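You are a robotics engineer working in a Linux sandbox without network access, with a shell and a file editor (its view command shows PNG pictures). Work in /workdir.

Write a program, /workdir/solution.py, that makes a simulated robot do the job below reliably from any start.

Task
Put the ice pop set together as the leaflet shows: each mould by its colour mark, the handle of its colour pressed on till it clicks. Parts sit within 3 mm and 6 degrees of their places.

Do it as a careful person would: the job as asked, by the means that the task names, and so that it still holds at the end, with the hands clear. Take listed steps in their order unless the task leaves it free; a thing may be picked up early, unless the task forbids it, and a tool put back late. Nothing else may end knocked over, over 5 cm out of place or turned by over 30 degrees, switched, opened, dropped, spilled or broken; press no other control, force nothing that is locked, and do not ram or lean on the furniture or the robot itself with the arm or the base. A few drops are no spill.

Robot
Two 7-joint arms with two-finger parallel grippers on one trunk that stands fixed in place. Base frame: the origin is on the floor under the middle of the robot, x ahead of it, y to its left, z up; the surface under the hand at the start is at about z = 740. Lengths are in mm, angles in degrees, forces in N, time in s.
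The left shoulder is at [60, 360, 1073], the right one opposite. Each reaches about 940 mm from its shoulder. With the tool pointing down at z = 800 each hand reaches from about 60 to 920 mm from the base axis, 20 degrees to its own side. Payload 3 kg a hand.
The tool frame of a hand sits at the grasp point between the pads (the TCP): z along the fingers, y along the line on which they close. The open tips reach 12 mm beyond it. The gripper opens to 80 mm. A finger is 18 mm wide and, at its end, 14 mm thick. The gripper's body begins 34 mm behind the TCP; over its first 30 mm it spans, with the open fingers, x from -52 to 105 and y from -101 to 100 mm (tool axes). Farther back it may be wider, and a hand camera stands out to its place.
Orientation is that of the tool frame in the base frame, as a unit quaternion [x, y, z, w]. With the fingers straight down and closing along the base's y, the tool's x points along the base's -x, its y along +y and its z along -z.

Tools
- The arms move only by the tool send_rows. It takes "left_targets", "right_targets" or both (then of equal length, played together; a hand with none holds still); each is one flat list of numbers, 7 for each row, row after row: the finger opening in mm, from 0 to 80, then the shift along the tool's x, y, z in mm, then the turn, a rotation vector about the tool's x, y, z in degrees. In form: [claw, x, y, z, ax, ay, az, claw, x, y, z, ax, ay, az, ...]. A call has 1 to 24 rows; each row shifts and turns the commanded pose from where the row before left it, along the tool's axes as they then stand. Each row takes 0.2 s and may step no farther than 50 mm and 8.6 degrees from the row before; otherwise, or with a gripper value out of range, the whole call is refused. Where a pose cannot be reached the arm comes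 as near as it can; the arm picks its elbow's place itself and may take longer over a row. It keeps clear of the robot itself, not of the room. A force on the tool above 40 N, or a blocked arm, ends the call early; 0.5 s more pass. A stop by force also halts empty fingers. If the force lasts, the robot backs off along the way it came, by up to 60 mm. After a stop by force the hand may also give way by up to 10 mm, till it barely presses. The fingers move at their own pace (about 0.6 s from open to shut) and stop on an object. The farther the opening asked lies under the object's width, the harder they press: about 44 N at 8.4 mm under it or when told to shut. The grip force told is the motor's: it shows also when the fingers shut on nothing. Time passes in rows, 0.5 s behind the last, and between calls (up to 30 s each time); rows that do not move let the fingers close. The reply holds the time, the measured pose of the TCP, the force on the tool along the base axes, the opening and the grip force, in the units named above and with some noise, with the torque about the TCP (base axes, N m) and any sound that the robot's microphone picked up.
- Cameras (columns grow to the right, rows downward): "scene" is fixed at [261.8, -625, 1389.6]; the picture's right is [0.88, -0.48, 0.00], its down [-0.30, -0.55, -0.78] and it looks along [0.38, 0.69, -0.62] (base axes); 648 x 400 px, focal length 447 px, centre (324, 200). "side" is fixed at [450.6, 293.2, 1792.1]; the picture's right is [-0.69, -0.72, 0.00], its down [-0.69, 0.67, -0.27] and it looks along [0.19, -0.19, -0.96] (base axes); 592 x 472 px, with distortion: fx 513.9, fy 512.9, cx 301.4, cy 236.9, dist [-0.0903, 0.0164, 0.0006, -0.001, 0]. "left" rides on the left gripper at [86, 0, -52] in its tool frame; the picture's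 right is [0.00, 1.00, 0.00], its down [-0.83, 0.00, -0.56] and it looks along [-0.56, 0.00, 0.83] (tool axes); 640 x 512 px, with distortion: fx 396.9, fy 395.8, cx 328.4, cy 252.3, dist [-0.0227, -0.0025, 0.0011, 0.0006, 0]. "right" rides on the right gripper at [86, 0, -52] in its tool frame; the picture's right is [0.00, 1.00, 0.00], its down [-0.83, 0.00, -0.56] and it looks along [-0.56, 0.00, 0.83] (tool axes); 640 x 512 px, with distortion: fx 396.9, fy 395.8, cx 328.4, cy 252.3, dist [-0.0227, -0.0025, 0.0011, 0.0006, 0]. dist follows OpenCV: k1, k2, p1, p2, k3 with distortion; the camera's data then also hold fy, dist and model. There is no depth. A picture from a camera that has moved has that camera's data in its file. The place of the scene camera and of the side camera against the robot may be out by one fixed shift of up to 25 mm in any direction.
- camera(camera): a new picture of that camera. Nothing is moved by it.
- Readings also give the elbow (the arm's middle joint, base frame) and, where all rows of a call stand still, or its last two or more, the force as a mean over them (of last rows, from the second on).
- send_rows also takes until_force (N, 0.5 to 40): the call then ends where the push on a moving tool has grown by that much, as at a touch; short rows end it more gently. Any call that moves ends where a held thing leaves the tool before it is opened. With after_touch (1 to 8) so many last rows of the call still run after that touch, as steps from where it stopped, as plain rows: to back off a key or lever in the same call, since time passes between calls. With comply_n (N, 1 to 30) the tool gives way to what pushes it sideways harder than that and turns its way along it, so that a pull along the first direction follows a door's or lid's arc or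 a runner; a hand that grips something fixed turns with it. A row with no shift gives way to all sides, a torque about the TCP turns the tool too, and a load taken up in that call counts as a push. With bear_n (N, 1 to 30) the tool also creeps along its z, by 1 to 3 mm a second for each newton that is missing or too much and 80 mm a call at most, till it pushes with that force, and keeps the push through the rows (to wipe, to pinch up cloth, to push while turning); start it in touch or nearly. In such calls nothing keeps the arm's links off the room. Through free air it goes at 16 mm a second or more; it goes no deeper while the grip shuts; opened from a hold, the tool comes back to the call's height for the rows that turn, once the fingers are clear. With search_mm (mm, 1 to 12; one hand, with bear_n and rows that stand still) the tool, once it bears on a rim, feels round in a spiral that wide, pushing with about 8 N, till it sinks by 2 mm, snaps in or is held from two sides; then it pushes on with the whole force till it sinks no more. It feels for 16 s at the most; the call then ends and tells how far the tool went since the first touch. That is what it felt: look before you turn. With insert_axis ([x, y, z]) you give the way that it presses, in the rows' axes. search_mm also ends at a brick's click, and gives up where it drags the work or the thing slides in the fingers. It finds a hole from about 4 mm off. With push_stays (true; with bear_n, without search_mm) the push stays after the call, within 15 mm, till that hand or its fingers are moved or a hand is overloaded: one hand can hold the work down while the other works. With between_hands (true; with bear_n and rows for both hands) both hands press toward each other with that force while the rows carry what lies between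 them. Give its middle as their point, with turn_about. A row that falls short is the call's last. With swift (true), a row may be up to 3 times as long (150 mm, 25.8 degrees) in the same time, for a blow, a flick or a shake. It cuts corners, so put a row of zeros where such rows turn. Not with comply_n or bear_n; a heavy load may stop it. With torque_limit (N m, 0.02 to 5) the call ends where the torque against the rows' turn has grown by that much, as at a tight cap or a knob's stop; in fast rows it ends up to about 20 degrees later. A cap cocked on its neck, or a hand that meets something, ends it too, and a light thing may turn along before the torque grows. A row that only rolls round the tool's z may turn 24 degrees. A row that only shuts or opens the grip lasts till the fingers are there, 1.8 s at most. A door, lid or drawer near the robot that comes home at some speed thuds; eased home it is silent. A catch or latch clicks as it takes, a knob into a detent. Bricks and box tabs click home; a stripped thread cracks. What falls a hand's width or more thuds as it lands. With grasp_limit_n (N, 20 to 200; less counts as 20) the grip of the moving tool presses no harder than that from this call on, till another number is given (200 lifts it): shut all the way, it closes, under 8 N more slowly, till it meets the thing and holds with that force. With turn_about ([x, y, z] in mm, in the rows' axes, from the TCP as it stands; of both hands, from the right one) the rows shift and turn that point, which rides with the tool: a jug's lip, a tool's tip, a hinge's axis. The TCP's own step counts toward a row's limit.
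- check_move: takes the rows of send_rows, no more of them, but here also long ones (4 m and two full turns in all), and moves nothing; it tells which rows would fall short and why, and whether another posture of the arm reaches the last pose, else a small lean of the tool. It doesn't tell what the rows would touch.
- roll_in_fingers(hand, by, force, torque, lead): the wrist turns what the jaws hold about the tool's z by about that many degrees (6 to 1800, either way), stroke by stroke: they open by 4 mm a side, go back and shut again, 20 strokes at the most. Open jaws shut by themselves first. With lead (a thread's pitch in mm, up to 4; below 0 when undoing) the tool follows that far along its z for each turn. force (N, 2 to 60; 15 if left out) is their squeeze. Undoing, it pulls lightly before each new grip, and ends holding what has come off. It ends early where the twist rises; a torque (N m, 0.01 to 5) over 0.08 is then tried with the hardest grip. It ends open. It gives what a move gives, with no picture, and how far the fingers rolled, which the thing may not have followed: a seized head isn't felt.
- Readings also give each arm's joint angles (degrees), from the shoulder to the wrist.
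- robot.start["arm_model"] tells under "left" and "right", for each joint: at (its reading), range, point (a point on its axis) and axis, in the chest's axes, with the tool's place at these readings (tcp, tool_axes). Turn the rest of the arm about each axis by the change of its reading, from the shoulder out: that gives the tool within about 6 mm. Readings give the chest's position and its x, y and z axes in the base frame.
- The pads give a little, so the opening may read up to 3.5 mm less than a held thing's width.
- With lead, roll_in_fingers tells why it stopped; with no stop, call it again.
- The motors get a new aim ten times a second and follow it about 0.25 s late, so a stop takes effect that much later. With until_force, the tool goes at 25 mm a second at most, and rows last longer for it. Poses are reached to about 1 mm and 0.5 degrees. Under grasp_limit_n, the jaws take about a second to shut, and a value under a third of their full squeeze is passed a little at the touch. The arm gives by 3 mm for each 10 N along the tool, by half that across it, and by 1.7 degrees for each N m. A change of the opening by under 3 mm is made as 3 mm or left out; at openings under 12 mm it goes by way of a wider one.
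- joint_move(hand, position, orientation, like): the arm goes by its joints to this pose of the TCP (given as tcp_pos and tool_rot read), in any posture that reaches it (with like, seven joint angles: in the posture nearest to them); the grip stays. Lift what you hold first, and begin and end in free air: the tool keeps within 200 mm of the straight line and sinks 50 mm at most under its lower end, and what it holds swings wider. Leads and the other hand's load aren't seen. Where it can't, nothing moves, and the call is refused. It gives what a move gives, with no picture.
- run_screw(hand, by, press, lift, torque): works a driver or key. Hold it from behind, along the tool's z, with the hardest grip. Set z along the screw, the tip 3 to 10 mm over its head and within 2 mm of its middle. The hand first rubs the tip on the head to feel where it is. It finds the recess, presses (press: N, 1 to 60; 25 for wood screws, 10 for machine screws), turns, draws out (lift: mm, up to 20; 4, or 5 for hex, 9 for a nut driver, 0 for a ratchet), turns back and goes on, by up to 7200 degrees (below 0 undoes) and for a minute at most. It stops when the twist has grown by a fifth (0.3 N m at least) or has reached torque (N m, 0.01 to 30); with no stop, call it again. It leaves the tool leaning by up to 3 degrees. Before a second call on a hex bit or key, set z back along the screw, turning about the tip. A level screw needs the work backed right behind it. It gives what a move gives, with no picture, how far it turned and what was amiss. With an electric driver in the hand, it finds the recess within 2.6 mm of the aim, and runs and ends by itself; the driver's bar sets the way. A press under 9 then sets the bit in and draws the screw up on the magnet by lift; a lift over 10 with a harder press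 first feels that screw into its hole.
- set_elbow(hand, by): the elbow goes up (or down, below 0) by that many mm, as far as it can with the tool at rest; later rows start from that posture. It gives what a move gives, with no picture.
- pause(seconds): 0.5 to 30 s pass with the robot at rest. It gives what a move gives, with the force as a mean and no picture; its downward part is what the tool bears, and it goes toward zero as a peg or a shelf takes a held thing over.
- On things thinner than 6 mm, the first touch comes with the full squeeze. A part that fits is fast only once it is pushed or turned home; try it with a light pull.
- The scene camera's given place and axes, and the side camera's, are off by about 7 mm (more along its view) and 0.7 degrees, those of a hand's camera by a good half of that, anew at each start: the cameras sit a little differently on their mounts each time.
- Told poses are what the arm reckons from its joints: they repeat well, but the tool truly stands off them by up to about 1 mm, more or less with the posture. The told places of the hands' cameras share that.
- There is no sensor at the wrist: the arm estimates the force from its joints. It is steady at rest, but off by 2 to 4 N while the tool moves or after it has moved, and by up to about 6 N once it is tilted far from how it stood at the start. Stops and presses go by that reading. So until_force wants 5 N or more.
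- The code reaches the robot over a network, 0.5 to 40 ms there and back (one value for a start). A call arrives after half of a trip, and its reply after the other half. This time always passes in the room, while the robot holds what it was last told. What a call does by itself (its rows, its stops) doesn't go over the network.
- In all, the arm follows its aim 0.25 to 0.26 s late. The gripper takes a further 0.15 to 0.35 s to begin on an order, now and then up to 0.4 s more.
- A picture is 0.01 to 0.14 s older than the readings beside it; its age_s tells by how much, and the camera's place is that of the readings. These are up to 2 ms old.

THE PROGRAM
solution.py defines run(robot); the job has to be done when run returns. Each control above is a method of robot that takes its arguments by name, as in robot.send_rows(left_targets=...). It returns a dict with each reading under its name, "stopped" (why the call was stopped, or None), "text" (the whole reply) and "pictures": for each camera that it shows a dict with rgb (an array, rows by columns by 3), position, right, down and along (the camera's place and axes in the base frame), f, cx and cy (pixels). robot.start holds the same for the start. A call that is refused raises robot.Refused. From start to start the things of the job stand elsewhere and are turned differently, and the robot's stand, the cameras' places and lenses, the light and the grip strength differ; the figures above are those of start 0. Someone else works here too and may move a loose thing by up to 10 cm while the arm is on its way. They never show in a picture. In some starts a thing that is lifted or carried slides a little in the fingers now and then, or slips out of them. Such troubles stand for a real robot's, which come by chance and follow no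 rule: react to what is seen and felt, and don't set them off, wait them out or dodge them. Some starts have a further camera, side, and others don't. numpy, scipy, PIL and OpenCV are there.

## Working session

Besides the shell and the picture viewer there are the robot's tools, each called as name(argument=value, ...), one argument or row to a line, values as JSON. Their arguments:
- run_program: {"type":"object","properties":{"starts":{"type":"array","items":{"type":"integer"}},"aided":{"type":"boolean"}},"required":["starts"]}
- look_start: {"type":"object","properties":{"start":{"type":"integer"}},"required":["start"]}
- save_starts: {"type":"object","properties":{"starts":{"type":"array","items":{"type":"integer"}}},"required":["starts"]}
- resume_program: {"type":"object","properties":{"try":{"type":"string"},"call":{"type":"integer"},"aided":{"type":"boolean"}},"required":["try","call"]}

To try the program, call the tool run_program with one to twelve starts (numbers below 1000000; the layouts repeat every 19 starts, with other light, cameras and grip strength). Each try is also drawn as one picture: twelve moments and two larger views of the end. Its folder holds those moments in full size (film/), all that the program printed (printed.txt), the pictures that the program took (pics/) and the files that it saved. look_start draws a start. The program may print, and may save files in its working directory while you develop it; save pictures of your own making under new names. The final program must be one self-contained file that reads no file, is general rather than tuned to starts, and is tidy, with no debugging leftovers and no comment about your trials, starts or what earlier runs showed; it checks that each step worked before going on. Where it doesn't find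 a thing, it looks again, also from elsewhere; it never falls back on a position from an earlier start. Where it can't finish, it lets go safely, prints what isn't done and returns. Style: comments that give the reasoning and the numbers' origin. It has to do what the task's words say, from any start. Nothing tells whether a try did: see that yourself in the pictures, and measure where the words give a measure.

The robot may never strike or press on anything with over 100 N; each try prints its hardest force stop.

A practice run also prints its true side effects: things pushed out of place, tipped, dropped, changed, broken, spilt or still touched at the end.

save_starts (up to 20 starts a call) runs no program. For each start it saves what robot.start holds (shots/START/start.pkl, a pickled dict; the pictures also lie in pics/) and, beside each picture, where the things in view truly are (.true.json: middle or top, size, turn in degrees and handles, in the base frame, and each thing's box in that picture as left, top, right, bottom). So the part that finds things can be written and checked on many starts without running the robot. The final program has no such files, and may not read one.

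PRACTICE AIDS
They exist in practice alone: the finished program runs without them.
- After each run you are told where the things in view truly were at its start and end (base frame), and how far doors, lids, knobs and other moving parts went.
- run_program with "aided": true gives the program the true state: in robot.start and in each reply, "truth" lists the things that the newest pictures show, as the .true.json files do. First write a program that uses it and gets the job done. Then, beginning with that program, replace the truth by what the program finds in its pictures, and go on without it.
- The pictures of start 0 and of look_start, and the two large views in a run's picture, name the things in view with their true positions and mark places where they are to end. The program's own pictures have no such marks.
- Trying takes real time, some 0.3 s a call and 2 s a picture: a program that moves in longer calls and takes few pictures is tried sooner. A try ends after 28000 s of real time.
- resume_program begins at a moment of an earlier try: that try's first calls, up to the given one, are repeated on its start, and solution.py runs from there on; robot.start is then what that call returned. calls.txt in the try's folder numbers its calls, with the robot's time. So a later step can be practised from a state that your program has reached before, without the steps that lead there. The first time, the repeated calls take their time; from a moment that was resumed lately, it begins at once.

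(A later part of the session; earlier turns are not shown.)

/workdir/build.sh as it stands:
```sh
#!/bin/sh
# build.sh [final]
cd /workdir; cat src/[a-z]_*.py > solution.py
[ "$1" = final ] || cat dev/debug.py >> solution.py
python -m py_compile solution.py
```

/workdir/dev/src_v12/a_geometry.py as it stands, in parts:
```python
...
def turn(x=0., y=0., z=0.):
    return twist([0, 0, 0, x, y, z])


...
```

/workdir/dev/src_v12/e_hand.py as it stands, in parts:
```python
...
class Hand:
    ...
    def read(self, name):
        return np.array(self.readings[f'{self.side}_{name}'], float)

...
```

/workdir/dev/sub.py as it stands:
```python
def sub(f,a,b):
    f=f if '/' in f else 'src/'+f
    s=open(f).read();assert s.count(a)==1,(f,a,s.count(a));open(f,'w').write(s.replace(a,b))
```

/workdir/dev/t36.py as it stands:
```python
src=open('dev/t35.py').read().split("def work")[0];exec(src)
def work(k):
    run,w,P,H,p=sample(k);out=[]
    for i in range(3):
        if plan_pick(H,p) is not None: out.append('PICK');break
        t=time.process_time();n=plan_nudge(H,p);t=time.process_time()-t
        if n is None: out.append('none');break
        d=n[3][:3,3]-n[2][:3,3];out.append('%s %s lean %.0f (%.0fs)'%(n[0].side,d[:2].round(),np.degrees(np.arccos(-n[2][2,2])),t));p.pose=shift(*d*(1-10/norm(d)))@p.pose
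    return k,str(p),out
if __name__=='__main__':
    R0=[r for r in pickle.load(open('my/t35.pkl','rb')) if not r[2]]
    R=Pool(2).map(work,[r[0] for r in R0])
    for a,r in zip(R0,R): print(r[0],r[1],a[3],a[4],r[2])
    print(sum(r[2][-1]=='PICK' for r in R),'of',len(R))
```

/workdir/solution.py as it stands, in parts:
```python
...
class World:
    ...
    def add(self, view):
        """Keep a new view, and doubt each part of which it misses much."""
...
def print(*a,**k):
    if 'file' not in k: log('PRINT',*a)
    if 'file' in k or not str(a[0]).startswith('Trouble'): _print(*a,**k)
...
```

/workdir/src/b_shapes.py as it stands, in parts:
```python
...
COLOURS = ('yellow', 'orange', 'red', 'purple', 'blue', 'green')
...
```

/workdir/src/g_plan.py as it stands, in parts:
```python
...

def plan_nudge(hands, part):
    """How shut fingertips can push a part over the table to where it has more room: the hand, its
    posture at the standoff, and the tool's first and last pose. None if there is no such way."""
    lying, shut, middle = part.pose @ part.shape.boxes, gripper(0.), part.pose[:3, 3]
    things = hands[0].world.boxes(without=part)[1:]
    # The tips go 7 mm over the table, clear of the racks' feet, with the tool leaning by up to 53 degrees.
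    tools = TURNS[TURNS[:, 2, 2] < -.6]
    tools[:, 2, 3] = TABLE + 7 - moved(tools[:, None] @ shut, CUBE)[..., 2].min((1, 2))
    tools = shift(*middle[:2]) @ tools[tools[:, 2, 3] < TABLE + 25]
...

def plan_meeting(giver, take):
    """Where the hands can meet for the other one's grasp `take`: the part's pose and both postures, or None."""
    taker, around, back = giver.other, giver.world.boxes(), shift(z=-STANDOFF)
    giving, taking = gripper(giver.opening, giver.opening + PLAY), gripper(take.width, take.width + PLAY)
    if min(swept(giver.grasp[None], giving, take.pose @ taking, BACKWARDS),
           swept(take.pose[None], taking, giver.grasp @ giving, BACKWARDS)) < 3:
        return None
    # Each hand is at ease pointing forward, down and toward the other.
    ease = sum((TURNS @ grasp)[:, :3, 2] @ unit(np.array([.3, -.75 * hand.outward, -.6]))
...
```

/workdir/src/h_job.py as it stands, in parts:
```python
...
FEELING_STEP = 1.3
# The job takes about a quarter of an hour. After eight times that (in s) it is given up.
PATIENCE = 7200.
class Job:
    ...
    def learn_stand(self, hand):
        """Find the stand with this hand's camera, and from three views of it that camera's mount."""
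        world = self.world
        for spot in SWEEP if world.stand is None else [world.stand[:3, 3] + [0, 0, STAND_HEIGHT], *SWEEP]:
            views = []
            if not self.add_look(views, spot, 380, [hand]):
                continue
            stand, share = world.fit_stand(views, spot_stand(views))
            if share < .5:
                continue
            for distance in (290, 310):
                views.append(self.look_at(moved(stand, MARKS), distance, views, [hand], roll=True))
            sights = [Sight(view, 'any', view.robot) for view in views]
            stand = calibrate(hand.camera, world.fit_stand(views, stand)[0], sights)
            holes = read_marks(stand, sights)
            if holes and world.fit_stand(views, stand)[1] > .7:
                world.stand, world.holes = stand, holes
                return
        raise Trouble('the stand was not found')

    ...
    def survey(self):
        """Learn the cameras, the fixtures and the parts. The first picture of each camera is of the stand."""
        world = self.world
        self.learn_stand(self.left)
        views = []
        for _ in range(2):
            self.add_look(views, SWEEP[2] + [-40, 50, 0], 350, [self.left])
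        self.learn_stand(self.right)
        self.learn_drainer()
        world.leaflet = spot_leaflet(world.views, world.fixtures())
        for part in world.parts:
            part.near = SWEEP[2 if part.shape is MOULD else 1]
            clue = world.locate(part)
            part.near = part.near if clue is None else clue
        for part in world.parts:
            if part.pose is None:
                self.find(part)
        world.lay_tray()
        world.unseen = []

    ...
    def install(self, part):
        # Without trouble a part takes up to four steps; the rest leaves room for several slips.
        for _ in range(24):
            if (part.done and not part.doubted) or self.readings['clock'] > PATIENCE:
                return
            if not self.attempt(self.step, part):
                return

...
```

```bash
cd /workdir && cat src/c_vision.py
```

```text
# ---------------------------------------------------------------------------------------------
# Seeing
# ---------------------------------------------------------------------------------------------

# A true fit scores about 0.9 or more; shadows and gloss can take that down to 0.75.
GOOD_FIT, FAIR_FIT = .88, .7


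class Camera:
    """What is learnt about a hand camera: its colour cast and how it sits on its mount."""

    def __init__(self):
        self.gains = None
        self.error = np.zeros(6)


class View:
    """One picture, freed of distortion and colour cast, with the boxes of the robot's own parts and
    the (part, pose) of what its hands held at that time."""

    def __init__(self, picture, camera, robot, loads=()):
        self.camera, self.robot, self.loads = camera, robot, loads
        self.told = frame([picture['right'], picture['down'], picture['along']], picture['position'])
        self.focal = np.array([picture['f'], picture.get('fy', picture['f'])])
        self.centre = np.array([picture['cx'], picture['cy']])
        lens = np.array([[self.focal[0], 0, self.centre[0]], [0, self.focal[1], self.centre[1]], [0, 0, 1]])
        distortion = np.array(picture.get('dist', np.zeros(5)), float)
        rgb = cv2.undistort(np.ascontiguousarray(picture['rgb']), lens, distortion)
        self.size = np.array(rgb.shape[1::-1])
        self.firmness = np.zeros((3, 3))      # how firmly a fit to the stand has fixed its place
        if camera.gains is None:
            # A camera's first picture looks down, so most of its pale pixels are grey table.
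            high, low = rgb.max(2), rgb.min(2)
            grey = np.median(rgb[(low > .7 * high) & (high > 50) & (high < 230)], 0)
            camera.gains = grey.mean() / grey
        self.rgb = np.clip(rgb * camera.gains, 0, 255).astype(np.uint8)
        hue, saturation, value = cv2.split(cv2.cvtColor(
            cv2.GaussianBlur(self.rgb.astype(np.float32) / 255, (0, 0), .8), cv2.COLOR_RGB2HSV))
        hue = (hue + 30) % 360 - 30
        # The least chroma, 4 % of full scale, is above the grain in dark shadows.
        self.masks = {name: (hue > low) & (hue <= high) & (saturation > least) & (saturation * value > .04)
                      for name, (low, high, least) in HUES.items()}
        # The drainer's grey is bluish, but its chroma stays under 8 %.
        self.masks['blue'] &= (saturation > .42) | (saturation * value > .1)
        self.masks['dark'] = value < .12
        self.masks['any'] = np.any([self.masks[colour] for colour in COLOURS], 0)
        self.masks['pale'] = (saturation < .2) & (value > .45)

    @property
    def pose(self):
        return self.told @ twist(self.camera.error)

    def pixels(self, local):
        return local[..., :2] / np.maximum(local[..., 2:], 5) * self.focal + self.centre

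    def project(self, points):
        return self.pixels(moved(inv(self.pose), points))

    def rays(self, pixels):
        return np.c_[(pixels - self.centre) / self.focal, np.ones(len(pixels))] @ self.pose[:3, :3].T

    def inside(self, pixels, border=4):
        return ((pixels > border) & (pixels < self.size - 1 - border)).all(-1)

    def sees(self, points, blockers):
        """Which points are in the picture and not behind one of the boxes."""
        seen = self.inside(self.project(points))
        origin = self.pose[:3, 3]
        seen[seen] = first_hit(origin, points[seen] - origin, blockers) > .995
        return seen

    def at(self, image, pixels):
        column, row = np.moveaxis(np.clip(np.round(pixels), 0, self.size - 1).astype(int), -1, 0)
        return image[row, column]

    def silhouette(self, pieces, pose, grow=0):
        image = np.zeros(self.size[::-1], np.uint8)
        for piece in pieces:
            corners = np.clip(self.project(moved(pose, piece)), -2000, 3000)
            cv2.fillConvexPoly(image, cv2.convexHull(np.round(corners * 8).astype(np.int32)), 1, shift=3)
        return cv2.dilate(image, np.ones((2 * grow + 1,) * 2, np.uint8)) > 0


class Sight:
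    """A view prepared for one thing: the pixels of its colour, what may hide it, and the pixels
    that tell nothing because something else of the same colour is there. `slack` is how far the
    view's place may be out (the arms are true to about 1 mm), `offset` how far the thing
    therefore seems shifted in it, and `weight` how much each of its edge points counts."""

    def __init__(self, view, colour, blockers, twins=(), slack=1.):
        self.view, self.blockers, self.slack = view, blockers, slack
        self.offset, self.weight = np.zeros(3), .3
        self.twins = np.zeros(view.size[::-1], bool)
        for pieces, pose in twins:
            self.twins |= view.silhouette(pieces, pose, grow=3)
        self.mask = view.masks[colour] & ~self.twins
        self.unsure = self.twins | (view.masks['any'] & ~view.masks[colour])
        self.soft = cv2.GaussianBlur(view.masks[colour].astype(np.float32), (0, 0), .8)

    def outline(self, pieces, pose):
        """Points of the visible outline, 3 px apart: in the thing's frame, in the picture, and normals."""
        to_camera = inv(self.view.pose) @ pose
        hulls, found = [], []
        for piece in pieces:
            local = moved(to_camera, piece)
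            if local[:, 2].min() < 20:
                continue
            corners = self.view.pixels(local)
            start = cv2.convexHull(corners.astype(np.float32), returnPoints=False)[:, 0]
            end = np.roll(start, -1)
            sides = corners[end] - corners[start]
            lengths, normals = norm(sides, axis=1), unit(sides[:, ::-1] * [1, -1])
            hulls.append((normals, (normals * corners[start]).sum(1)))
            ends = np.cumsum(lengths)
            way = np.arange(1.5, ends[-1], max(3, ends[-1] / 250))
            side = np.searchsorted(ends, way)
            share = (1 - (ends[side] - way) / lengths[side])[:, None]
            points = piece[start[side]] * (1 - share) + piece[end[side]] * share
            found.append(np.c_[points, self.view.pixels(moved(to_camera, points)), normals[side]])
        kept = [np.zeros((0, 7))]
        for own, rows in enumerate(found):
            for normals, offsets in hulls[:own] + hulls[own + 1:]:
                for out in (0, 3):
                    rows = rows[((rows[:, 3:5] + out * rows[:, 5:]) @ normals.T - offsets).max(1) > .3]
            kept.append(rows)
        rows = np.vstack(kept)
        rows = rows[self.view.sees(moved(pose, rows[:, :3]), self.blockers)
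                    & ~self.view.at(self.twins, rows[:, 3:5] + 2 * rows[:, 5:])]
        return rows[:, :3], rows[:, 3:5], rows[:, 5:]

    def edges(self, pieces, pose, reach):
        """Outline points, where the picture has their edge, its normals, and how many were sought."""
        points, pixels, normals = self.outline(pieces, shift(*self.offset) @ pose)

        def across(image, steps):
            spots = pixels[:, None] + steps[..., None] * normals[:, None]
            return ndimage.map_coordinates(image, [spots[..., 1], spots[..., 0]], float, order=1, mode='nearest')

        # The nearest place where the colour ends ...
        steps = np.arange(-reach - .5, reach + .6, .5)
        mask = across(self.soft, steps[None])
        fall = mask[:, :-2] - mask[:, 2:]
        best = np.argmax(np.minimum(fall, .4) - np.abs(steps[1:-1]) * .003 + fall * .1, 1)
        rough = steps[1:-1][best]
        # ... and, finer than a pixel, where the inner and the outer colour are mixed half and half.
        colours = np.stack([across(self.view.rgb[..., k], rough[:, None] + np.arange(-3, 3.1, .5))
                            for k in range(3)], -1)
        outer = colours[:, -2:].mean(1, keepdims=True)
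        contrast = colours[:, :2].mean(1, keepdims=True) - outer
        share = np.clip(((colours - outer) * contrast).sum(-1) / np.maximum((contrast ** 2).sum(-1), 1), 0, 1)
        fine = np.where(norm(contrast[:, 0], axis=1) > 25, np.clip(share.sum(1) * .5 - 3.25, -1.5, 1.5), 0)
        good = fall[np.arange(len(best)), best] > .28
        return points[good], (pixels + (rough + fine)[:, None] * normals)[good], normals[good], len(points)

    def overlap(self, shape, pose):
        """Areas in mm^2: where the part shows as expected, where it is missing, and what sticks out."""
        view, pose = self.view, shift(*self.offset) @ pose
        origin = view.pose[:3, 3]
        depth = (inv(view.pose) @ pose)[2, 3]
        if depth < 40:
            return np.zeros(3)
        drawn = view.silhouette(shape.pieces, pose)
        # Deep shadow tells nothing, nor does a gleam that has the colour all round it.
        filled = self.mask.astype(np.uint8)
        rims = cv2.findContours(filled, cv2.RETR_EXTERNAL, cv2.CHAIN_APPROX_SIMPLE)[0]
        cv2.drawContours(filled, rims, -1, 1, cv2.FILLED)
        core = ndimage.binary_erosion(drawn) & (filled == 0) & ~self.unsure & ~view.masks['dark']
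        missing = np.argwhere(core[::2, ::2])[:, ::-1] * 2
        rays = view.rays(missing)
        surface = np.minimum(first_hit(origin, rays, pose @ shape.boxes), depth + 55)
        hidden = first_hit(origin, rays, self.blockers) < surface
        shown = drawn & self.mask
        _, patches = cv2.connectedComponents(self.mask.astype(np.uint8))
        beyond = ~view.silhouette(shape.pieces, pose, grow=2) & np.isin(patches, np.unique(patches[shown]))
        counts = np.array([shown.sum(), 4 * (~hidden & view.inside(missing)).sum(), beyond.sum()])
        return counts * (depth / view.focal[0]) ** 2


def refine(pieces, pose, sights, reach=8., spread=(20, 20, 20, 20, 20, 20), pivot=None, anchor=False):
    """Fit a pose so that the outline lies on the pictures' edges.

    `spread` says how far the pose may be out, along and about the axes of `pivot`. With `anchor`
    each view is then moved to agree with it, so that later fits are measured from this thing.
    Returns the pose and the share of the visible outline that has its edge within 1.5 px or 0.5 mm.
    """
    pivot = pose if pivot is None else pivot
    fixed, six = inv(pivot) @ pose, np.zeros(6)
    stiffness, axes = np.diag(1 / np.square(spread)), pivot[:3, :3]
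    for sight in sights:
        sight.offset = np.zeros(3)
    for count in range(9):
        pose = pivot @ twist(six) @ fixed
        within = max(3., reach * .65 ** count)
        normal, pull, close, sought, links = stiffness.copy(), -stiffness @ six, 0, 0, []
        for sight in sights:
            points, targets, normals, tried = sight.edges(pieces, pose, within)
            view = sight.view
            to_camera = inv(view.pose) @ pivot
            levers = moved(twist(six) @ fixed, points)
            local = moved(to_camera, levers)
            misses = ((targets - view.pixels(local)) * normals).sum(1)
            scaled = normals * view.focal / local[:, 2:]
            rates = np.c_[scaled, -(scaled * local[:, :2]).sum(1) / local[:, 2]] @ to_camera[:3, :3]
            rates = np.c_[rates, np.cross(levers - six[:3], rates) * np.pi / 180]
            left = misses - rates[:, :3] @ axes.T @ sight.offset
            weights = sight.weight / (1 + (left / max(.7, within / 3)) ** 2)
            block, push = rates.T @ (rates * weights[:, None]), rates.T @ (weights * misses)
            # The view's own offset is eliminated here and follows from the pose's step below.
            give = inv(block[:3, :3] + np.eye(3) / sight.slack ** 2 + axes.T @ view.firmness @ axes)
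            normal += block - block[:, :3] @ give @ block[:3]
            pull += push - block[:, :3] @ give @ push[:3]
            links.append((sight, give, block[:3], push[:3]))
            close += (np.abs(left) < np.maximum(1.5, .5 * view.focal[0] / local[:, 2])).sum()
            sought += tried
        step = np.linalg.solve(normal, pull)
        six = six + step
        for sight, give, block, push in links:
            sight.offset = axes @ give @ (push - block @ step)
    for sight, _, block, _ in links if anchor else ():
        sight.view.told, sight.view.firmness = shift(*-sight.offset) @ sight.view.told, axes @ block[:, :3] @ axes.T
    return pivot @ twist(six) @ fixed, close / max(sought, 30)


def agreement(shape, pose, sights):
    """How well a pose explains the colour patches (0 to 1), and how much of the part shows, in mm^2."""
    shown, missing, beyond = np.sum([sight.overlap(shape, pose) for sight in sights], 0)
    return shown / (shown + missing + beyond + 1), shown


def likely_spots(sights, region):
    """Middles of the places in the region where several views agree on the colour, largest first."""
    axes = [np.arange(low, high, 6.) for low, high in region]
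    grid = np.stack(np.meshgrid(*axes, indexing='ij'), -1).reshape(-1, 3)
    shows = []
    for sight in sights:
        pixels = sight.view.project(grid)
        wide = cv2.dilate(sight.mask.astype(np.uint8), np.ones((7, 7), np.uint8)) > 0
        shows.append(sight.view.inside(pixels) & sight.view.at(wide, pixels))
    chosen = np.flatnonzero(np.sum(shows, 0) >= 2)
    votes = np.zeros(len(chosen))
    for sight, shown in zip(sights, shows):
        view = sight.view
        seen = view.sees(grid[chosen], sight.blockers) & ~view.at(sight.unsure, view.project(grid[chosen]))
        # A view that shows something else there counts double: gloss and shadow are rare, chance overlaps are not.
        votes += np.where(shown[chosen], 1., -2.) * seen
    solid = np.zeros(len(grid))
    solid[chosen] = np.where(votes >= 2, votes, 0)
    solid = solid.reshape([len(axis) for axis in axes])
    labels, count = ndimage.label(solid, np.ones((3, 3, 3)))
    names = np.arange(1, count + 1)
    names = names[np.argsort(-ndimage.sum(solid, labels, names))]
    return [np.array(region)[:, 0] + 6 * np.array(ndimage.center_of_mass(solid, labels, name))
            for name in names[:3] if (labels == name).sum() >= 12]


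def coarse_poses(shape, spot, sights):
    """The best few poses near a spot, from many orientations pulled onto the colour patches."""
    poses = shift(*spot) @ np.array(
        [turn(z=yaw) @ turn(x=tilt) @ turn(z=roll) for tilt, yaws, rolls in
         ((0, 1, 8), (45, 8, 4), (85, 16, 4), (108, 16, 4), (145, 6, 3), (180, 1, 4))
         for yaw in np.arange(yaws) * 360 / yaws for roll in np.arange(rolls) * 180 / rolls])
    prepared = []
    for sight in sights:
        view = sight.view
        origin, middle = view.pose[:3, 3], view.project(spot[None])[0]
        scale = norm(spot - origin) / view.focal[0]
        _, patches, stats, centres = cv2.connectedComponentsWithStats(sight.mask.astype(np.uint8))
        near = np.flatnonzero((norm(centres - middle, axis=1) * scale < 55) & (stats[:, 4] * scale ** 2 > 40))
        pixels = np.argwhere(np.isin(patches, near[near > 0]))[:, ::-1]
        if len(pixels) < 40:
            continue
        # For each pixel the nearest one of the colour, and (coarser) the depth of what may hide the part.
        nearest = np.stack(ndimage.distance_transform_edt(~sight.mask, return_indices=True)[1][::-1], -1)
        coarse = np.stack(np.meshgrid(*(np.arange(0, size + 3, 4) for size in view.size)), -1)
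        front = first_hit(origin, view.rays(coarse.reshape(-1, 2)), sight.blockers).reshape(coarse.shape[:2])
        prepared.append((len(pixels), sight, pixels[np.linspace(0, len(pixels) - 1, 60).astype(int)], nearest, front))
    prepared = sorted(prepared, key=lambda entry: -entry[0])[:4]
    if not prepared:
        return []
    for keep in (300, 300, 300, 100, 100, 100, 40, 40, 40, 40, 40, 16):
        normal, pull, cost = np.tile(np.diag([.3] * 3 + [.1] * 3), (len(poses), 1, 1)), np.zeros((len(poses), 6)), 0
        for _, sight, pixels, nearest, front in prepared:
            view = sight.view
            to_camera = inv(view.pose) @ poses
            local = moved(to_camera, shape.points)
            drawn = view.pixels(local)
            cell = np.clip(drawn / 4 + .5, 0, np.array(front.shape[::-1]) - 1).astype(int)
            in_front = front[cell[..., 1], cell[..., 0]] > local[..., 2] - 4
            seen = view.inside(drawn) & ~view.at(sight.unsure, drawn) & in_front
            # Points of the part are pulled into the patch, and pixels of the patch pull their nearest point.
            closest = ((drawn ** 2).sum(-1)[:, None] - 2 * pixels @ np.swapaxes(drawn, 1, 2)).argmin(2)
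            which = np.c_[np.tile(np.arange(len(shape.points)), (len(poses), 1)), closest]
            local = np.take_along_axis(local, which[..., None], 1)
            goals = np.concatenate([view.at(nearest, drawn), np.broadcast_to(pixels, closest.shape + (2,))], 1)
            gaps = (goals - view.pixels(local)) / view.focal * local[..., 2:]
            # The part's points lie some 5 mm apart, so a pixel within half of that is well covered.
            allowed = np.r_[np.full(len(shape.points), .7), np.full(len(pixels), 2.5)]
            misses = np.maximum(0, norm(gaps, axis=-1) - allowed)
            counts = np.c_[seen, np.full(closest.shape, 2.5)]
            cost = cost + (counts * np.log1p((misses / 2) ** 2)).sum(1)
            weights = counts * np.where(misses > 0, 1, .02) / (1 + (misses / 10) ** 2)
            ways = unit(gaps)
            in_depth = -(ways * local[..., :2]).sum(-1, keepdims=True) / local[..., 2:]
            rates = np.concatenate([ways, in_depth], -1) @ to_camera[:, :3, :3]
            rates = np.concatenate([rates, np.cross(shape.points[which], rates) * np.pi / 180], -1)
            normal += np.swapaxes(rates, 1, 2) @ (rates * weights[..., None])
            pull += (rates * (weights * misses)[..., None]).sum(1)
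        cost = cost + 20 * np.maximum(0, TABLE - 3 - moved(poses, shape.points)[..., 2].min(1))
        poses = (poses @ twist(np.linalg.solve(normal, pull[..., None])[..., 0] * 1.3))[np.argsort(cost)[:keep]]
    distinct = []
    for pose in poses:
        if all(change(pose, other) > 10 for other in distinct):
            distinct.append(pose)
    return distinct[:4]


def facing(pose, like):
    """The pose, or the one that looks the same after half a turn about z: whichever is nearer to `like`."""
    return min(pose, pose @ turn(z=180), key=lambda one: apart(one, like)[1])


def change(pose, other):
    """Roughly how far any point of a part moves between two poses, half turns about z aside."""
    distance, angle = apart(facing(pose, other), other)
    return distance + angle * .7


def best_fit(shape, guesses, sights, **options):
    """Refine the guesses until one fits well. Returns the best pose and its score (0 to 1), or (None, 0)."""
    best, best_score = None, 0.
    for guess in guesses:
        pose, on_edges = refine(shape.pieces, guess, sights, **options)
        explained, area = agreement(shape, pose, sights)
        # From the side a part shows 2000 to 4000 mm^2; a glimpse of under 400 proves little.
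        score = explained * (.5 + .5 * on_edges) * min(1, area / 400)
        if score > best_score:
            best, best_score = pose, score
        if best_score > GOOD_FIT:
            break
    return best, best_score


def search(shape, sights):
    """The part's pose anywhere on the table and its score, or (None, 0)."""
    best = (None, 0.)
    for spot in likely_spots(sights, OVER_TABLE):
        near = [sight for sight in sights if sight.view.inside(sight.view.project(spot[None]), -40)[0]]
        best = max(best, best_fit(shape, coarse_poses(shape, spot, near), near), key=lambda fit: fit[1])
        if best[1] > GOOD_FIT:
            break
    return best


PLAN_GRID = np.stack(np.meshgrid(np.arange(350, 1000, 2.5), np.arange(-650, 650, 2.5), indexing='ij'), -1)


def plan_map(views, name, height):
    """The table seen from above at a height: how many views show a pixel of that mask at each place."""
    points = np.dstack([PLAN_GRID, np.full(PLAN_GRID.shape[:2], TABLE + height)]).reshape(-1, 3)
    total = np.zeros(len(points), np.float32)
    for view in views:
        pixels = view.project(points)
        total += view.inside(pixels) & view.at(view.masks[name], pixels)
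    return total.reshape(PLAN_GRID.shape[:2])


def match_plan(layers):
    """Place on the table at which the rectangles of all layers collect most of their maps.

    layers: (map, [(x, y, width, depth, weight), ...]). The pattern must be the same after half a turn.
    """
    cells = np.stack(np.meshgrid(*[np.arange(-60, 61) * 2.5] * 2, indexing='ij'), -1)
    best = (-np.inf,)
    for yaw in np.arange(0, 180, 2.):
        local = cells @ turn(z=yaw)[:2, :2]
        total = 0
        for image, rectangles in layers:
            kernel = 0
            for x, y, width, depth, weight in rectangles:
                within = (np.array([width, depth]) / 2 - np.abs(local - [x, y])).min(-1)
                kernel = kernel + weight * np.clip(within / 2.5 + .5, 0, 1)
            total = total + cv2.filter2D(image, -1, kernel.astype(np.float32), borderType=cv2.BORDER_CONSTANT)
        best = max(best, (total.max(), *PLAN_GRID.reshape(-1, 2)[total.argmax()], yaw))
    return flat(*best[1:])


MARK_PIECES = [mark + blade(MARK_DEPTH, (MARK_WIDTH, 0)) for mark in MARKS]
FOOT_PIECES = [np.vstack([rounded(240, 150, 2, 0), rounded(240, 150, 2, 3.5)])]
# Stand and drainer lie flat on the table: only their place and turn are unknown.
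ON_TABLE = (20, 20, .3, .1, .1, 10)


def spot_stand(views):
    """Rough pose of the stand: six coloured marks, each with a white rim."""
    colour = [(x, y, *patch) for x, y, _ in MARKS for patch in ((30, 10, 1.5), (56, 14, -.5))]
    white = [(x, y, 30, 10, .5) for x in (-36, 36, -101, 101) for y in (52, -52)] + [(0, 0, 220, 14, .25)]
    return match_plan([(plan_map(views, 'any', STAND_HEIGHT), colour), (plan_map(views, 'pale', STAND_HEIGHT), white)])


def spot_drainer(views, stand):
    """Rough pose of the drainer: its teal foot plate, which cannot show where its dark top is."""
    foot, top = plan_map(views, 'teal', 3), plan_map(views, 'teal', DRAINER_HEIGHT)
    # The stand's foot is teal as well, and so are its prints on the leaflet.
    for place in (stand @ slab(256, 152, 0, 4), LEAFLET_ROOM):
        foot[(np.abs(moved(inv(place), np.dstack([PLAN_GRID, np.zeros(foot.shape)]))[..., :2]) < 1).all(-1)] = 0
    return match_plan([(foot, [(0, 0, 240, 150, 1.5), (0, 0, 256, 166, -.5)]), (top, [(0, 0, 230, 130, -1)])])


def spot_leaflet(views, blockers):
    """Pose of the leaflet's foot: where the rim of its white board is brighter than what lies beside it."""
    width, length = BOARD_SIZE
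    along, up = np.linspace(-width / 2 + 15, width / 2 - 15, 20), np.linspace(15, length - 15, 10)
    rim = np.array([[x, 0, 0, 0, -1, 0] for x in along] + [[x, length, 0, 0, 1, 0] for x in along]
                   + [[side * width / 2, y, 0, side, 0, 0] for side in (1, -1) for y in up])
    whites = [np.log(cv2.blur(view.rgb.min(2).astype(np.float32), (3, 3)) + 20) for view in views]
    # It faces the robot from behind the stand. A coarse grid over all such places, then finer ones.
    best = np.array([880., 30, -90])
    grids = ((150, 200, 24), (31, 41, 13), 8), ((12, 80, 4), (9, 41, 9), 4), ((3, 4, 1), (7, 9, 5), 2)
    for span, steps, gap in grids:
        places = best + np.array(list(itertools.product(*map(np.linspace, np.negative(span), span, steps))))
        boards = twist(np.insert(places, [2, 2, 2], [TABLE, 0, 0], 1)) @ BOARD
        score = 0
        for view, white in zip(views, whites):
            inner, outer = (view.project(moved(boards, rim[:, :3] + way * rim[:, 3:])) for way in (-gap, gap))
            covered = view.silhouette([moved(one, CUBE) for one in (*view.robot, *blockers)], np.eye(4), grow=4)
            seen = view.inside(inner) & view.inside(outer) & ~view.at(covered, inner) & ~view.at(covered, outer)
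            score = score + (seen * np.clip(view.at(white, inner) - view.at(white, outer), -.25, .25)).sum(1)
        best = places[score.argmax()]
    return flat(*best)


def read_marks(stand, sights):
    """The hole that belongs to each colour, or None unless each mark shows a colour of its own."""
    counts = np.zeros((len(COLOURS), len(MARKS)))
    for sight in sights:
        for number, mark in enumerate(MARKS):
            points = moved(stand, mark + [[x, y, .5] for x in range(-10, 11, 4) for y in (-1.5, 1.5)])
            pixels = sight.view.project(points[sight.view.sees(points, sight.blockers)])
            counts[:, number] += [sight.view.at(sight.view.masks[colour], pixels).sum() for colour in COLOURS]
    colours, holes = linear_sum_assignment(counts, maximize=True)
    if (counts[colours, holes] > np.maximum(5, .3 * counts[:, holes].sum(0))).sum() < 5:
        return None
    return {COLOURS[colour]: HOLES[hole] for colour, hole in zip(colours, holes)}


def calibrate(camera, stand, sights):
    """Find how the camera sits on its mount from its views of the stand's marks; returns the stand."""
    for reach in (12, 6, 3, 3):
        found = [(sight.view, *sight.edges(MARK_PIECES, stand, reach)[:3]) for sight in sights]

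        def misses(six_six):
            error, place = twist(six_six[:6]), stand @ twist([*six_six[6:8], 0, 0, 0, six_six[8]])
            off = [((view.pixels(moved(inv(view.told @ error) @ place, points)) - targets) * normals).sum(1)
                   for view, points, targets, normals in found]
            # The mount is out by about 4 mm and 0.4 degrees. As the arm's own error is the same for
            # all points of a view, the many points must not outweigh that.
            return np.concatenate([np.concatenate(off) * .15, six_six[:6] / [4, 4, 6, .4, .4, .4] * .5])

        answer = least_squares(misses, np.r_[camera.error, 0, 0, 0], loss='soft_l1', f_scale=.3).x
        camera.error = answer[:6]
        stand = stand @ twist([*answer[6:8], 0, 0, 0, answer[8]])
    return stand
```

```bash
cd /workdir && ./build.sh && cat dev/env.py && OMP_NUM_THREADS=1 timeout 560 python dev/t36.py
```

```text
import pickle,time,glob,json,sys
exec(''.join(open(f).read() for f in sorted(glob.glob('src/[a-z]_*.py'))))
np.set_printoptions(suppress=True,precision=1,linewidth=180)
def load_survey(f):
    d=pickle.load(open(f,'rb'));cams={s:Camera() for s in('left','right')};V=[]
    for v in d['views']:
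        p=dict(v['pic']);p['rgb']=cv2.imdecode(p['rgb'],1);s=v['cam'];rd=v['read']
        tool=frame(Rotation.from_quat(rd[s+'_tool_rot']).as_matrix().T,rd[s+'_tcp_pos'])
        w=View(p,cams[s],tool@gripper(rd[s+"_gripper_width"])[:6]);w.tag=v['tag'];w.side=s;w.tool=tool;V.append(w)
    return V,cams,{k.replace('ice pop ',''):t for k,t in d['truth'].items()},d['start']
def overlay(view,items,s=1):
    im=cv2.resize(view.rgb[...,::-1],None,fx=s,fy=s,interpolation=cv2.INTER_CUBIC)
    for pcs,T in items:
        for p in pcs:
            if moved(inv(view.pose)@T,p)[:,2].min()<20: continue
            uv=(view.project(moved(T,p))+.5)*s-.5
            cv2.polylines(im,[cv2.convexHull((uv.clip(-3000,3000)*8).astype(np.int32))],True,(255,255,255),1,cv2.LINE_AA,3)
    return im
def bx(B): return [moved(b,CUBE) for b in B]
def grid(ims,cols):
    ims=list(ims)
    while len(ims)%cols: ims.append(np.zeros_like(ims[0]))
    return np.vstack([np.hstack(ims[k:k+cols]) for k in range(0,len(ims),cols)])
def yawof(T): return np.degrees(np.arctan2(T[1,0],T[0,0]))
import os
class Snap:
    def __init__(s,run):
        s.d=pickle.load(open(f'runs/{run}/snap.pkl','rb'))
        s.pics=sorted([f for f in glob.glob(f'runs/{run}/pics/*.png') if not os.path.basename(f).startswith('000')],key=lambda f:int(os.path.basename(f).split('_')[0]))
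        s.by={e['n']:k for k,e in enumerate(s.d)}
        s.err={e['side']:e['error'] for e in s.d}
    def get(s,n):
        k=s.by[n];e=s.d[k];w=World();w.unseen=[]
        for a in('stand','drainer','leaflet','holes','tray'): setattr(w,a,e[a])
        P={str(p):p for p in w.parts}
        for name,T,done in e['parts']: P[name].pose,P[name].done=T,done
        c=Camera();c.error=s.err[e['side']];c.gains=e['gains']
        v=View(dict(e['pic'],rgb=cv2.imread(s.pics[k])[...,::-1].copy()),c,e['robot'],[(P[a],T) for a,T in e['loads']]);v.number=0
        v.tool=e['tool'];v.e=e;v.truth={k.replace('ice pop ',''):t for k,t in e['truth'].items()}
        return w,v,P
def show(w,v,extra=(),s=1,crop=None):
    im=overlay(v,[(p.shape.pieces,T) for p,T in w.places(v)]*(not extra)+list(extra),s)
    cv2.putText(im,str(v.e['n']),(5,20),0,.7,(0,255,255),2)
    return im
0 blue handle [ 717. -226.  763.] [100.   0.  31.] ['none']
6 green mould [645. 220. 754.] [ -1. 100.  23.] ['none']
12 orange handle [ 690. -270.  763.] [100.  -0.  12.] ['none']
17 red handle [742.  -5. 763.] [15. 59. 22.] ['none']
20 blue handle [756.  73. 760.] [ 14. 100.  24.] ['none']
25 yellow handle [693. -62. 759.] [19. -1. 34.] ['none']
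34 yellow mould [572. 201. 754.] [ 20. 100.  88.] ['PICK']
37 orange mould [646. 169. 754.] [ 19. 100.  35.] ['PICK']
40 yellow handle [773.  10. 763.] [18. 37. 33.] ['none']
44 red handle [ 757. -184.  764.] [100.   0.   1.] ['none']
60 red mould [589.  67. 764.] [  1. 100.  36.] ['left [ -70. -121.] lean 21 (1s)', 'PICK']
64 yellow handle [795.  63. 760.] [-0. 87. 29.] ['none']
65 red mould [661. 277. 757.] [ 60. 100.   1.] ['none']
69 yellow mould [526. 174. 754.] [  3. 100. 100.] ['PICK']
76 yellow handle [831. -36. 760.] [65. 10. 90.] ['none']
77 yellow mould [667. 201. 754.] [  2. 100.  37.] ['none']
78 red handle [ 860. -241.  762.] [100.  26.  62.] ['none']
80 blue handle [ 682. -226.  764.] [100.   0.  14.] ['none']
81 yellow mould [658. 218. 764.] [  7. 100.  61.] ['none']
88 yellow handle [772. -16. 763.] [22. 16. 43.] ['none']
97 orange mould [691. 139. 764.] [  8. 100.  78.] ['none']
100 purple handle [814.  86. 760.] [ 19. 100.  24.] ['none']
101 purple mould [617. 182. 754.] [ 23. 100.  63.] ['PICK']
102 green mould [668. 231. 754.] [  3. 100.  27.] ['none']
104 red handle [ 738. -221.  764.] [100.   0.  -1.] ['none']
109 yellow handle [643. -38. 763.] [ 1. 27. 16.] ['none']
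121 purple mould [515. 183. 754.] [ 52. 100. 100.] ['PICK']
124 blue handle [761.  21. 763.] [13. 51. -1.] ['none']
128 red handle [763. 121. 764.] [  4. 100.   0.] ['none']
132 blue handle [780.  33. 763.] [-0. 72. 16.] ['none']
135 green mould [814. 163. 754.] [ -0. 100.  66.] ['PICK']
142 yellow mould [580. 207. 754.] [ 39. 100.  65.] ['PICK']
145 yellow handle [679. -36. 763.] [ 3. 13.  8.] ['none']
150 yellow handle [822.  82. 762.] [  0. 100.   6.] ['none']
151 red handle [728. -49. 763.] [ 1. 54. 20.] ['none']
152 red handle [ 753. -121.  764.] [100.   0.  30.] ['none']
155 orange mould [613.  13. 754.] [ 2. 53. 29.] ['PICK']
161 green handle [727.  28. 763.] [ 2. 79.  2.] ['none']
169 blue handle [658. -46. 759.] [ 7. 11. 28.] ['none']
181 red handle [722. -52. 759.] [14.  4. 35.] ['none']
188 green mould [796. 299. 754.] [ 29. 100.  62.] ['none']
196 purple mould [757. 371. 757.] [100. 100.   0.] ['none']
199 green mould [733. 131. 754.] [  3. 100.  39.] ['none']
9 of 43
```

```bash
cd /workdir && grep -h "PRINT Trouble" runs/01[0134]_*/log.txt | sed 's/.*PRINT //' | sed -E 's/(yellow|orange|red|purple|blue|green) //; s/(left|right) //' | sort | uniq -c | sort -rn; cat dev/sum.sh; cat dev/sub.py
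```

```text
     19 Trouble: the mould slipped out of the hand.
     15 Trouble: the handle slipped out of the hand.
      8 Trouble: the handle has slid in the hand.
      6 Trouble: the handle did not go home.
      4 Trouble: things are not where they were at the stand.
      2 Trouble: things are not where they were near the mould.
      2 Trouble: the mould did not go home.
      1 Trouble: things are not where they were near the handle.
      1 Trouble: the mould is not seen clearly in the hand.
      1 Trouble: the mould has slid in the hand.
      1 Trouble: the hand missed the handle.
      1 Trouble: the arm was stopped: stopped (left hand): the held thing left the tool; the commanded pose is now the measuone.
      1 Trouble: no camera gets there.
#!/bin/sh
# sum.sh RUNPREFIX : troubles of each try
for d in runs/$1*; do echo "== $d $(tail -1 $d/log.txt | cut -c1-18) handovers $(grep -c HANDOVER $d/log.txt) finds $(grep -c FIND $d/log.txt)"; grep -E 'PRINT|ROUTE.*None|DOUBT|PUTDOWN|REFUSED|TRUE-moved|Traceback|Error|travel off' $d/log.txt | sed -e 's/PRINT Trouble: //' | awk '{sub(/ +[0-9.]+ +[0-9]+\]/,"]"); print}' | cut -c1-130 | head -${2:-14}; done
def sub(f,a,b):
    f=f if '/' in f else 'src/'+f
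    s=open(f).read();assert s.count(a)==1,(f,a,s.count(a));open(f,'w').write(s.replace(a,b))
```

```bash
cd /workdir && grep -E "did not go home|no camera|things are not" runs/01[0134]_*/log.txt | cut -c1-150
```

```text
runs/010_start114/log.txt:[  46   64.3  112] PRINT Trouble: no camera gets there.
runs/010_start117/log.txt:[  78  140.7  320] PRINT Trouble: the yellow mould did not go home.
runs/010_start119/log.txt:[ 132  225.2  445] PRINT Trouble: the red mould did not go home.
runs/010_start120/log.txt:[  59  111.3  243] PRINT Trouble: things are not where they were near the yellow mould.
runs/011_start121/log.txt:[ 411  695.1 1080] PRINT Trouble: the red handle did not go home.
runs/011_start122/log.txt:[ 526  884.1 1387] PRINT Trouble: the green handle did not go home.
runs/011_start125/log.txt:[ 108  183.7  347] PRINT Trouble: things are not where they were near the orange mould.
runs/011_start126/log.txt:[ 314  531.2  890] PRINT Trouble: the red handle did not go home.
runs/011_start131/log.txt:[ 383  633.5  998] PRINT Trouble: the red handle did not go home.
runs/011_start131/log.txt:[ 398  660.0 1033] PRINT Trouble: the red handle did not go home.
runs/011_start131/log.txt:[ 420  704.1 1097] PRINT Trouble: the red handle did not go home.
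runs/014_start150/log.txt:[ 421  704.1 1141] PRINT Trouble: things are not where they were near the purple handle.
runs/014_start151/log.txt:[ 578  946.7 1472] PRINT Trouble: things are not where they were at the stand.
runs/014_start151/log.txt:[ 604  988.4 1536] PRINT Trouble: things are not where they were at the stand.
runs/014_start151/log.txt:[ 630 1033.8 1627] PRINT Trouble: things are not where they were at the stand.
runs/014_start154/log.txt:[ 350  582.7  977] PRINT Trouble: things are not where they were at the stand.
```

```bash
cd /workdir && cp -r src dev/src_v13_nudge && python - <<'E'
import re
exec(open('dev/sub.py').read())
s=open('src/g_plan.py').read()
a=s.index('def plan_nudge');b=s.index('def plan_meeting')
open('src/g_plan.py','w').write(s[:a]+s[b:])
sub('h_job.py','''                for part in world.parts:
                    mould = world.parts[COLOURS.index(part.colour)]
                    if part is mould or mould.done:
                        self.install(part)
''','''                # A part that is hemmed in may be free once the others are gone, so each gets a second turn.
                for mould in moulds * 2:
                    self.install(mould)
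                for mould, handle in zip(moulds * 2, handles * 2):
                    if mould.done:
                        self.install(handle)
''')
sub('h_job.py','''        world = self.world
        for _ in range(3):
            if world.unseen:''','''        world = self.world
        moulds, handles = world.parts[:len(COLOURS)], world.parts[len(COLOURS):]
        for _ in range(3):
            if world.unseen:''')
E
./build.sh && sed -n 1,30p dev/fake.py | cut -c1-220 && (OMP_NUM_THREADS=1 timeout 560 python dev/fake.py 008_start104 120:slip 330:slip | tail -5; grep -E 'PRINT|Traceback|Error|END' /tmp/fake/log.txt)
```

```text
"""Kinematic stand-in for the robot, drawn from the program's own model: fake.py RUN [event ...]
events: N:stand:dx,dy,yaw   N:drainer:dx,dy,yaw   N:colour_kind:dx,dy,yaw   N:slip   N:end   (N = call number)"""
import sys,pickle,os
from scipy.spatial import ConvexHull
code=open('/workdir/solution.py').read();RUN=sys.argv[1]
start0,_=pickle.load(open(f'/workdir/runs/{RUN}/rec.pkl','rb'));snap=pickle.load(open(f'/workdir/runs/{RUN}/snap.pkl','rb'))
E=next(e for e in snap if 'pick' in e['why']);EVENTS=[a.split(':') for a in sys.argv[2:]]
os.makedirs('/tmp/fake',exist_ok=True);os.chdir('/tmp/fake');os.system('rm -rf pics;mkdir pics')
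exec(compile(code,'solution.py','exec'))
RGB=dict(red=(200,30,30),orange=(230,120,20),yellow=(220,190,30),green=(40,150,40),blue=(30,100,210),purple=(130,50,170))
_F={}
def faces(p):
    k=p.tobytes()
    if k not in _F:
        h=ConvexHull(p);eq=np.unique(h.equations.round(4),axis=0);out=[]
        for e in eq:
            q=p[np.abs(p@e[:3]+e[3])<2e-2];c=q.mean(0);u=unit(q[0]-c);out.append(q[np.argsort(np.arctan2((q-c)@np.cross(e[:3],u),(q-c)@u))])
        _F[k]=out
    return _F[k]
def render(cam,items):
    f,cx,cy=397.,328.,252.;Z=np.zeros((512,640),np.float32);I=np.full((512,640,3),90,np.uint8);back=inv(cam)
    for p,T,col in items:
        M=back@T;mid=moved(M,p.mean(0)[None])[0]
        for q in faces(p):
            q=moved(M,q);n=unit(np.cross(q[1]-q[0],q[2]-q[0]));n*=np.sign(n@(q[0]-mid));d=n@q[0]
            if d>=0 or q[:,2].max()<10: continue
            if q[:,2].min()<10:
                r=[]
                for a,b in zip(q,np.roll(q,-1,0)):
                    if a[2]>=10: r.append(a)
All moulds are in and all handles clicked on.
in place: 12
[ 120  120.0   43] PRINT Trouble: the red mould slipped out of the left hand.
[ 332  332.0   91] PRINT Trouble: the right hand missed the red handle.
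[ 559  559.0  133] PRINT All moulds are in and all handles clicked on.
[ 559  559.0  133] END
```

```bash
cd /workdir && python - <<'E'
exec(open('dev/sub.py').read())
sub('h_job.py','''# The job takes about a quarter of an hour. After eight times that (in s) it is given up.''',
'''# Twelve parts need about a minute each. After ten times as long (in s) the job is given up.''')
E
./build.sh final && rm -rf dev/src_v13 && cp -r src dev/src_v13 && cp solution.py dev/solution_v13_final.py && wc solution.py && awk 'length>120' solution.py | wc -l && (python -m pyflakes solution.py 2>&1 | head; python -m pycodestyle --max-line-length=120 solution.py 2>&1 | head) ; grep -nE 'truth|open\(|pickle|log\(|debug|TODO' solution.py; python - <<'E'
import ast,re
s=open('/workdir/solution.py').read();t=ast.parse(s)
names=set()
for n in ast.walk(t):
    if isinstance(n,(ast.FunctionDef,ast.ClassDef)): names.add(n.name)
    if isinstance(n,ast.Name) and isinstance(n.ctx,ast.Store): names.add(n.id)
    if isinstance(n,ast.Attribute) and isinstance(n.ctx,ast.Store): names.add(n.attr)
print([n for n in names if len(re.findall(r'\b'+n+r'\b',s))<2])
print(re.findall(r'\n{4,}.{0,40}',s))
E
```

```text
  1947  13122 104602 solution.py
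0
python3.13: No module named pyflakes
python3.13: No module named pycodestyle
697:    whites = [np.log(cv2.blur(view.rgb.min(2).astype(np.float32), (3, 3)) + 20) for view in views]
992:        def is_open(first, last):
995:        if is_open(*ends):
1002:        leg_is_open = functools.cache(lambda a, b: is_open(stops[a], stops[b]))
1009:            blocked = next((leg for leg in zip(route, route[1:]) if not leg_is_open(*leg)), None)
['__str__', 'run']
['\n\n\n\n# --------------------------------------', '\n\n\n\nclass Trouble(Exception):']
```

```bash
cd /workdir && python - <<'E'
import glob,re
fs=sorted(glob.glob('src/[a-z]_*.py'))
for k,f in enumerate(fs):
    s=open(f).read().strip('\n')+'\n'
    open(f,'w').write(('\n\n' if k else '')+s)
E
./build.sh final && rm -rf dev/src_v13 && cp -r src dev/src_v13 && cp solution.py dev/solution_v13_final.py && python - <<'E'
import re
s=open('/workdir/solution.py').read()
print(re.findall(r'\n{4,}.{0,40}',s), len(s.splitlines()))
E
```

```text
[] 1946
```

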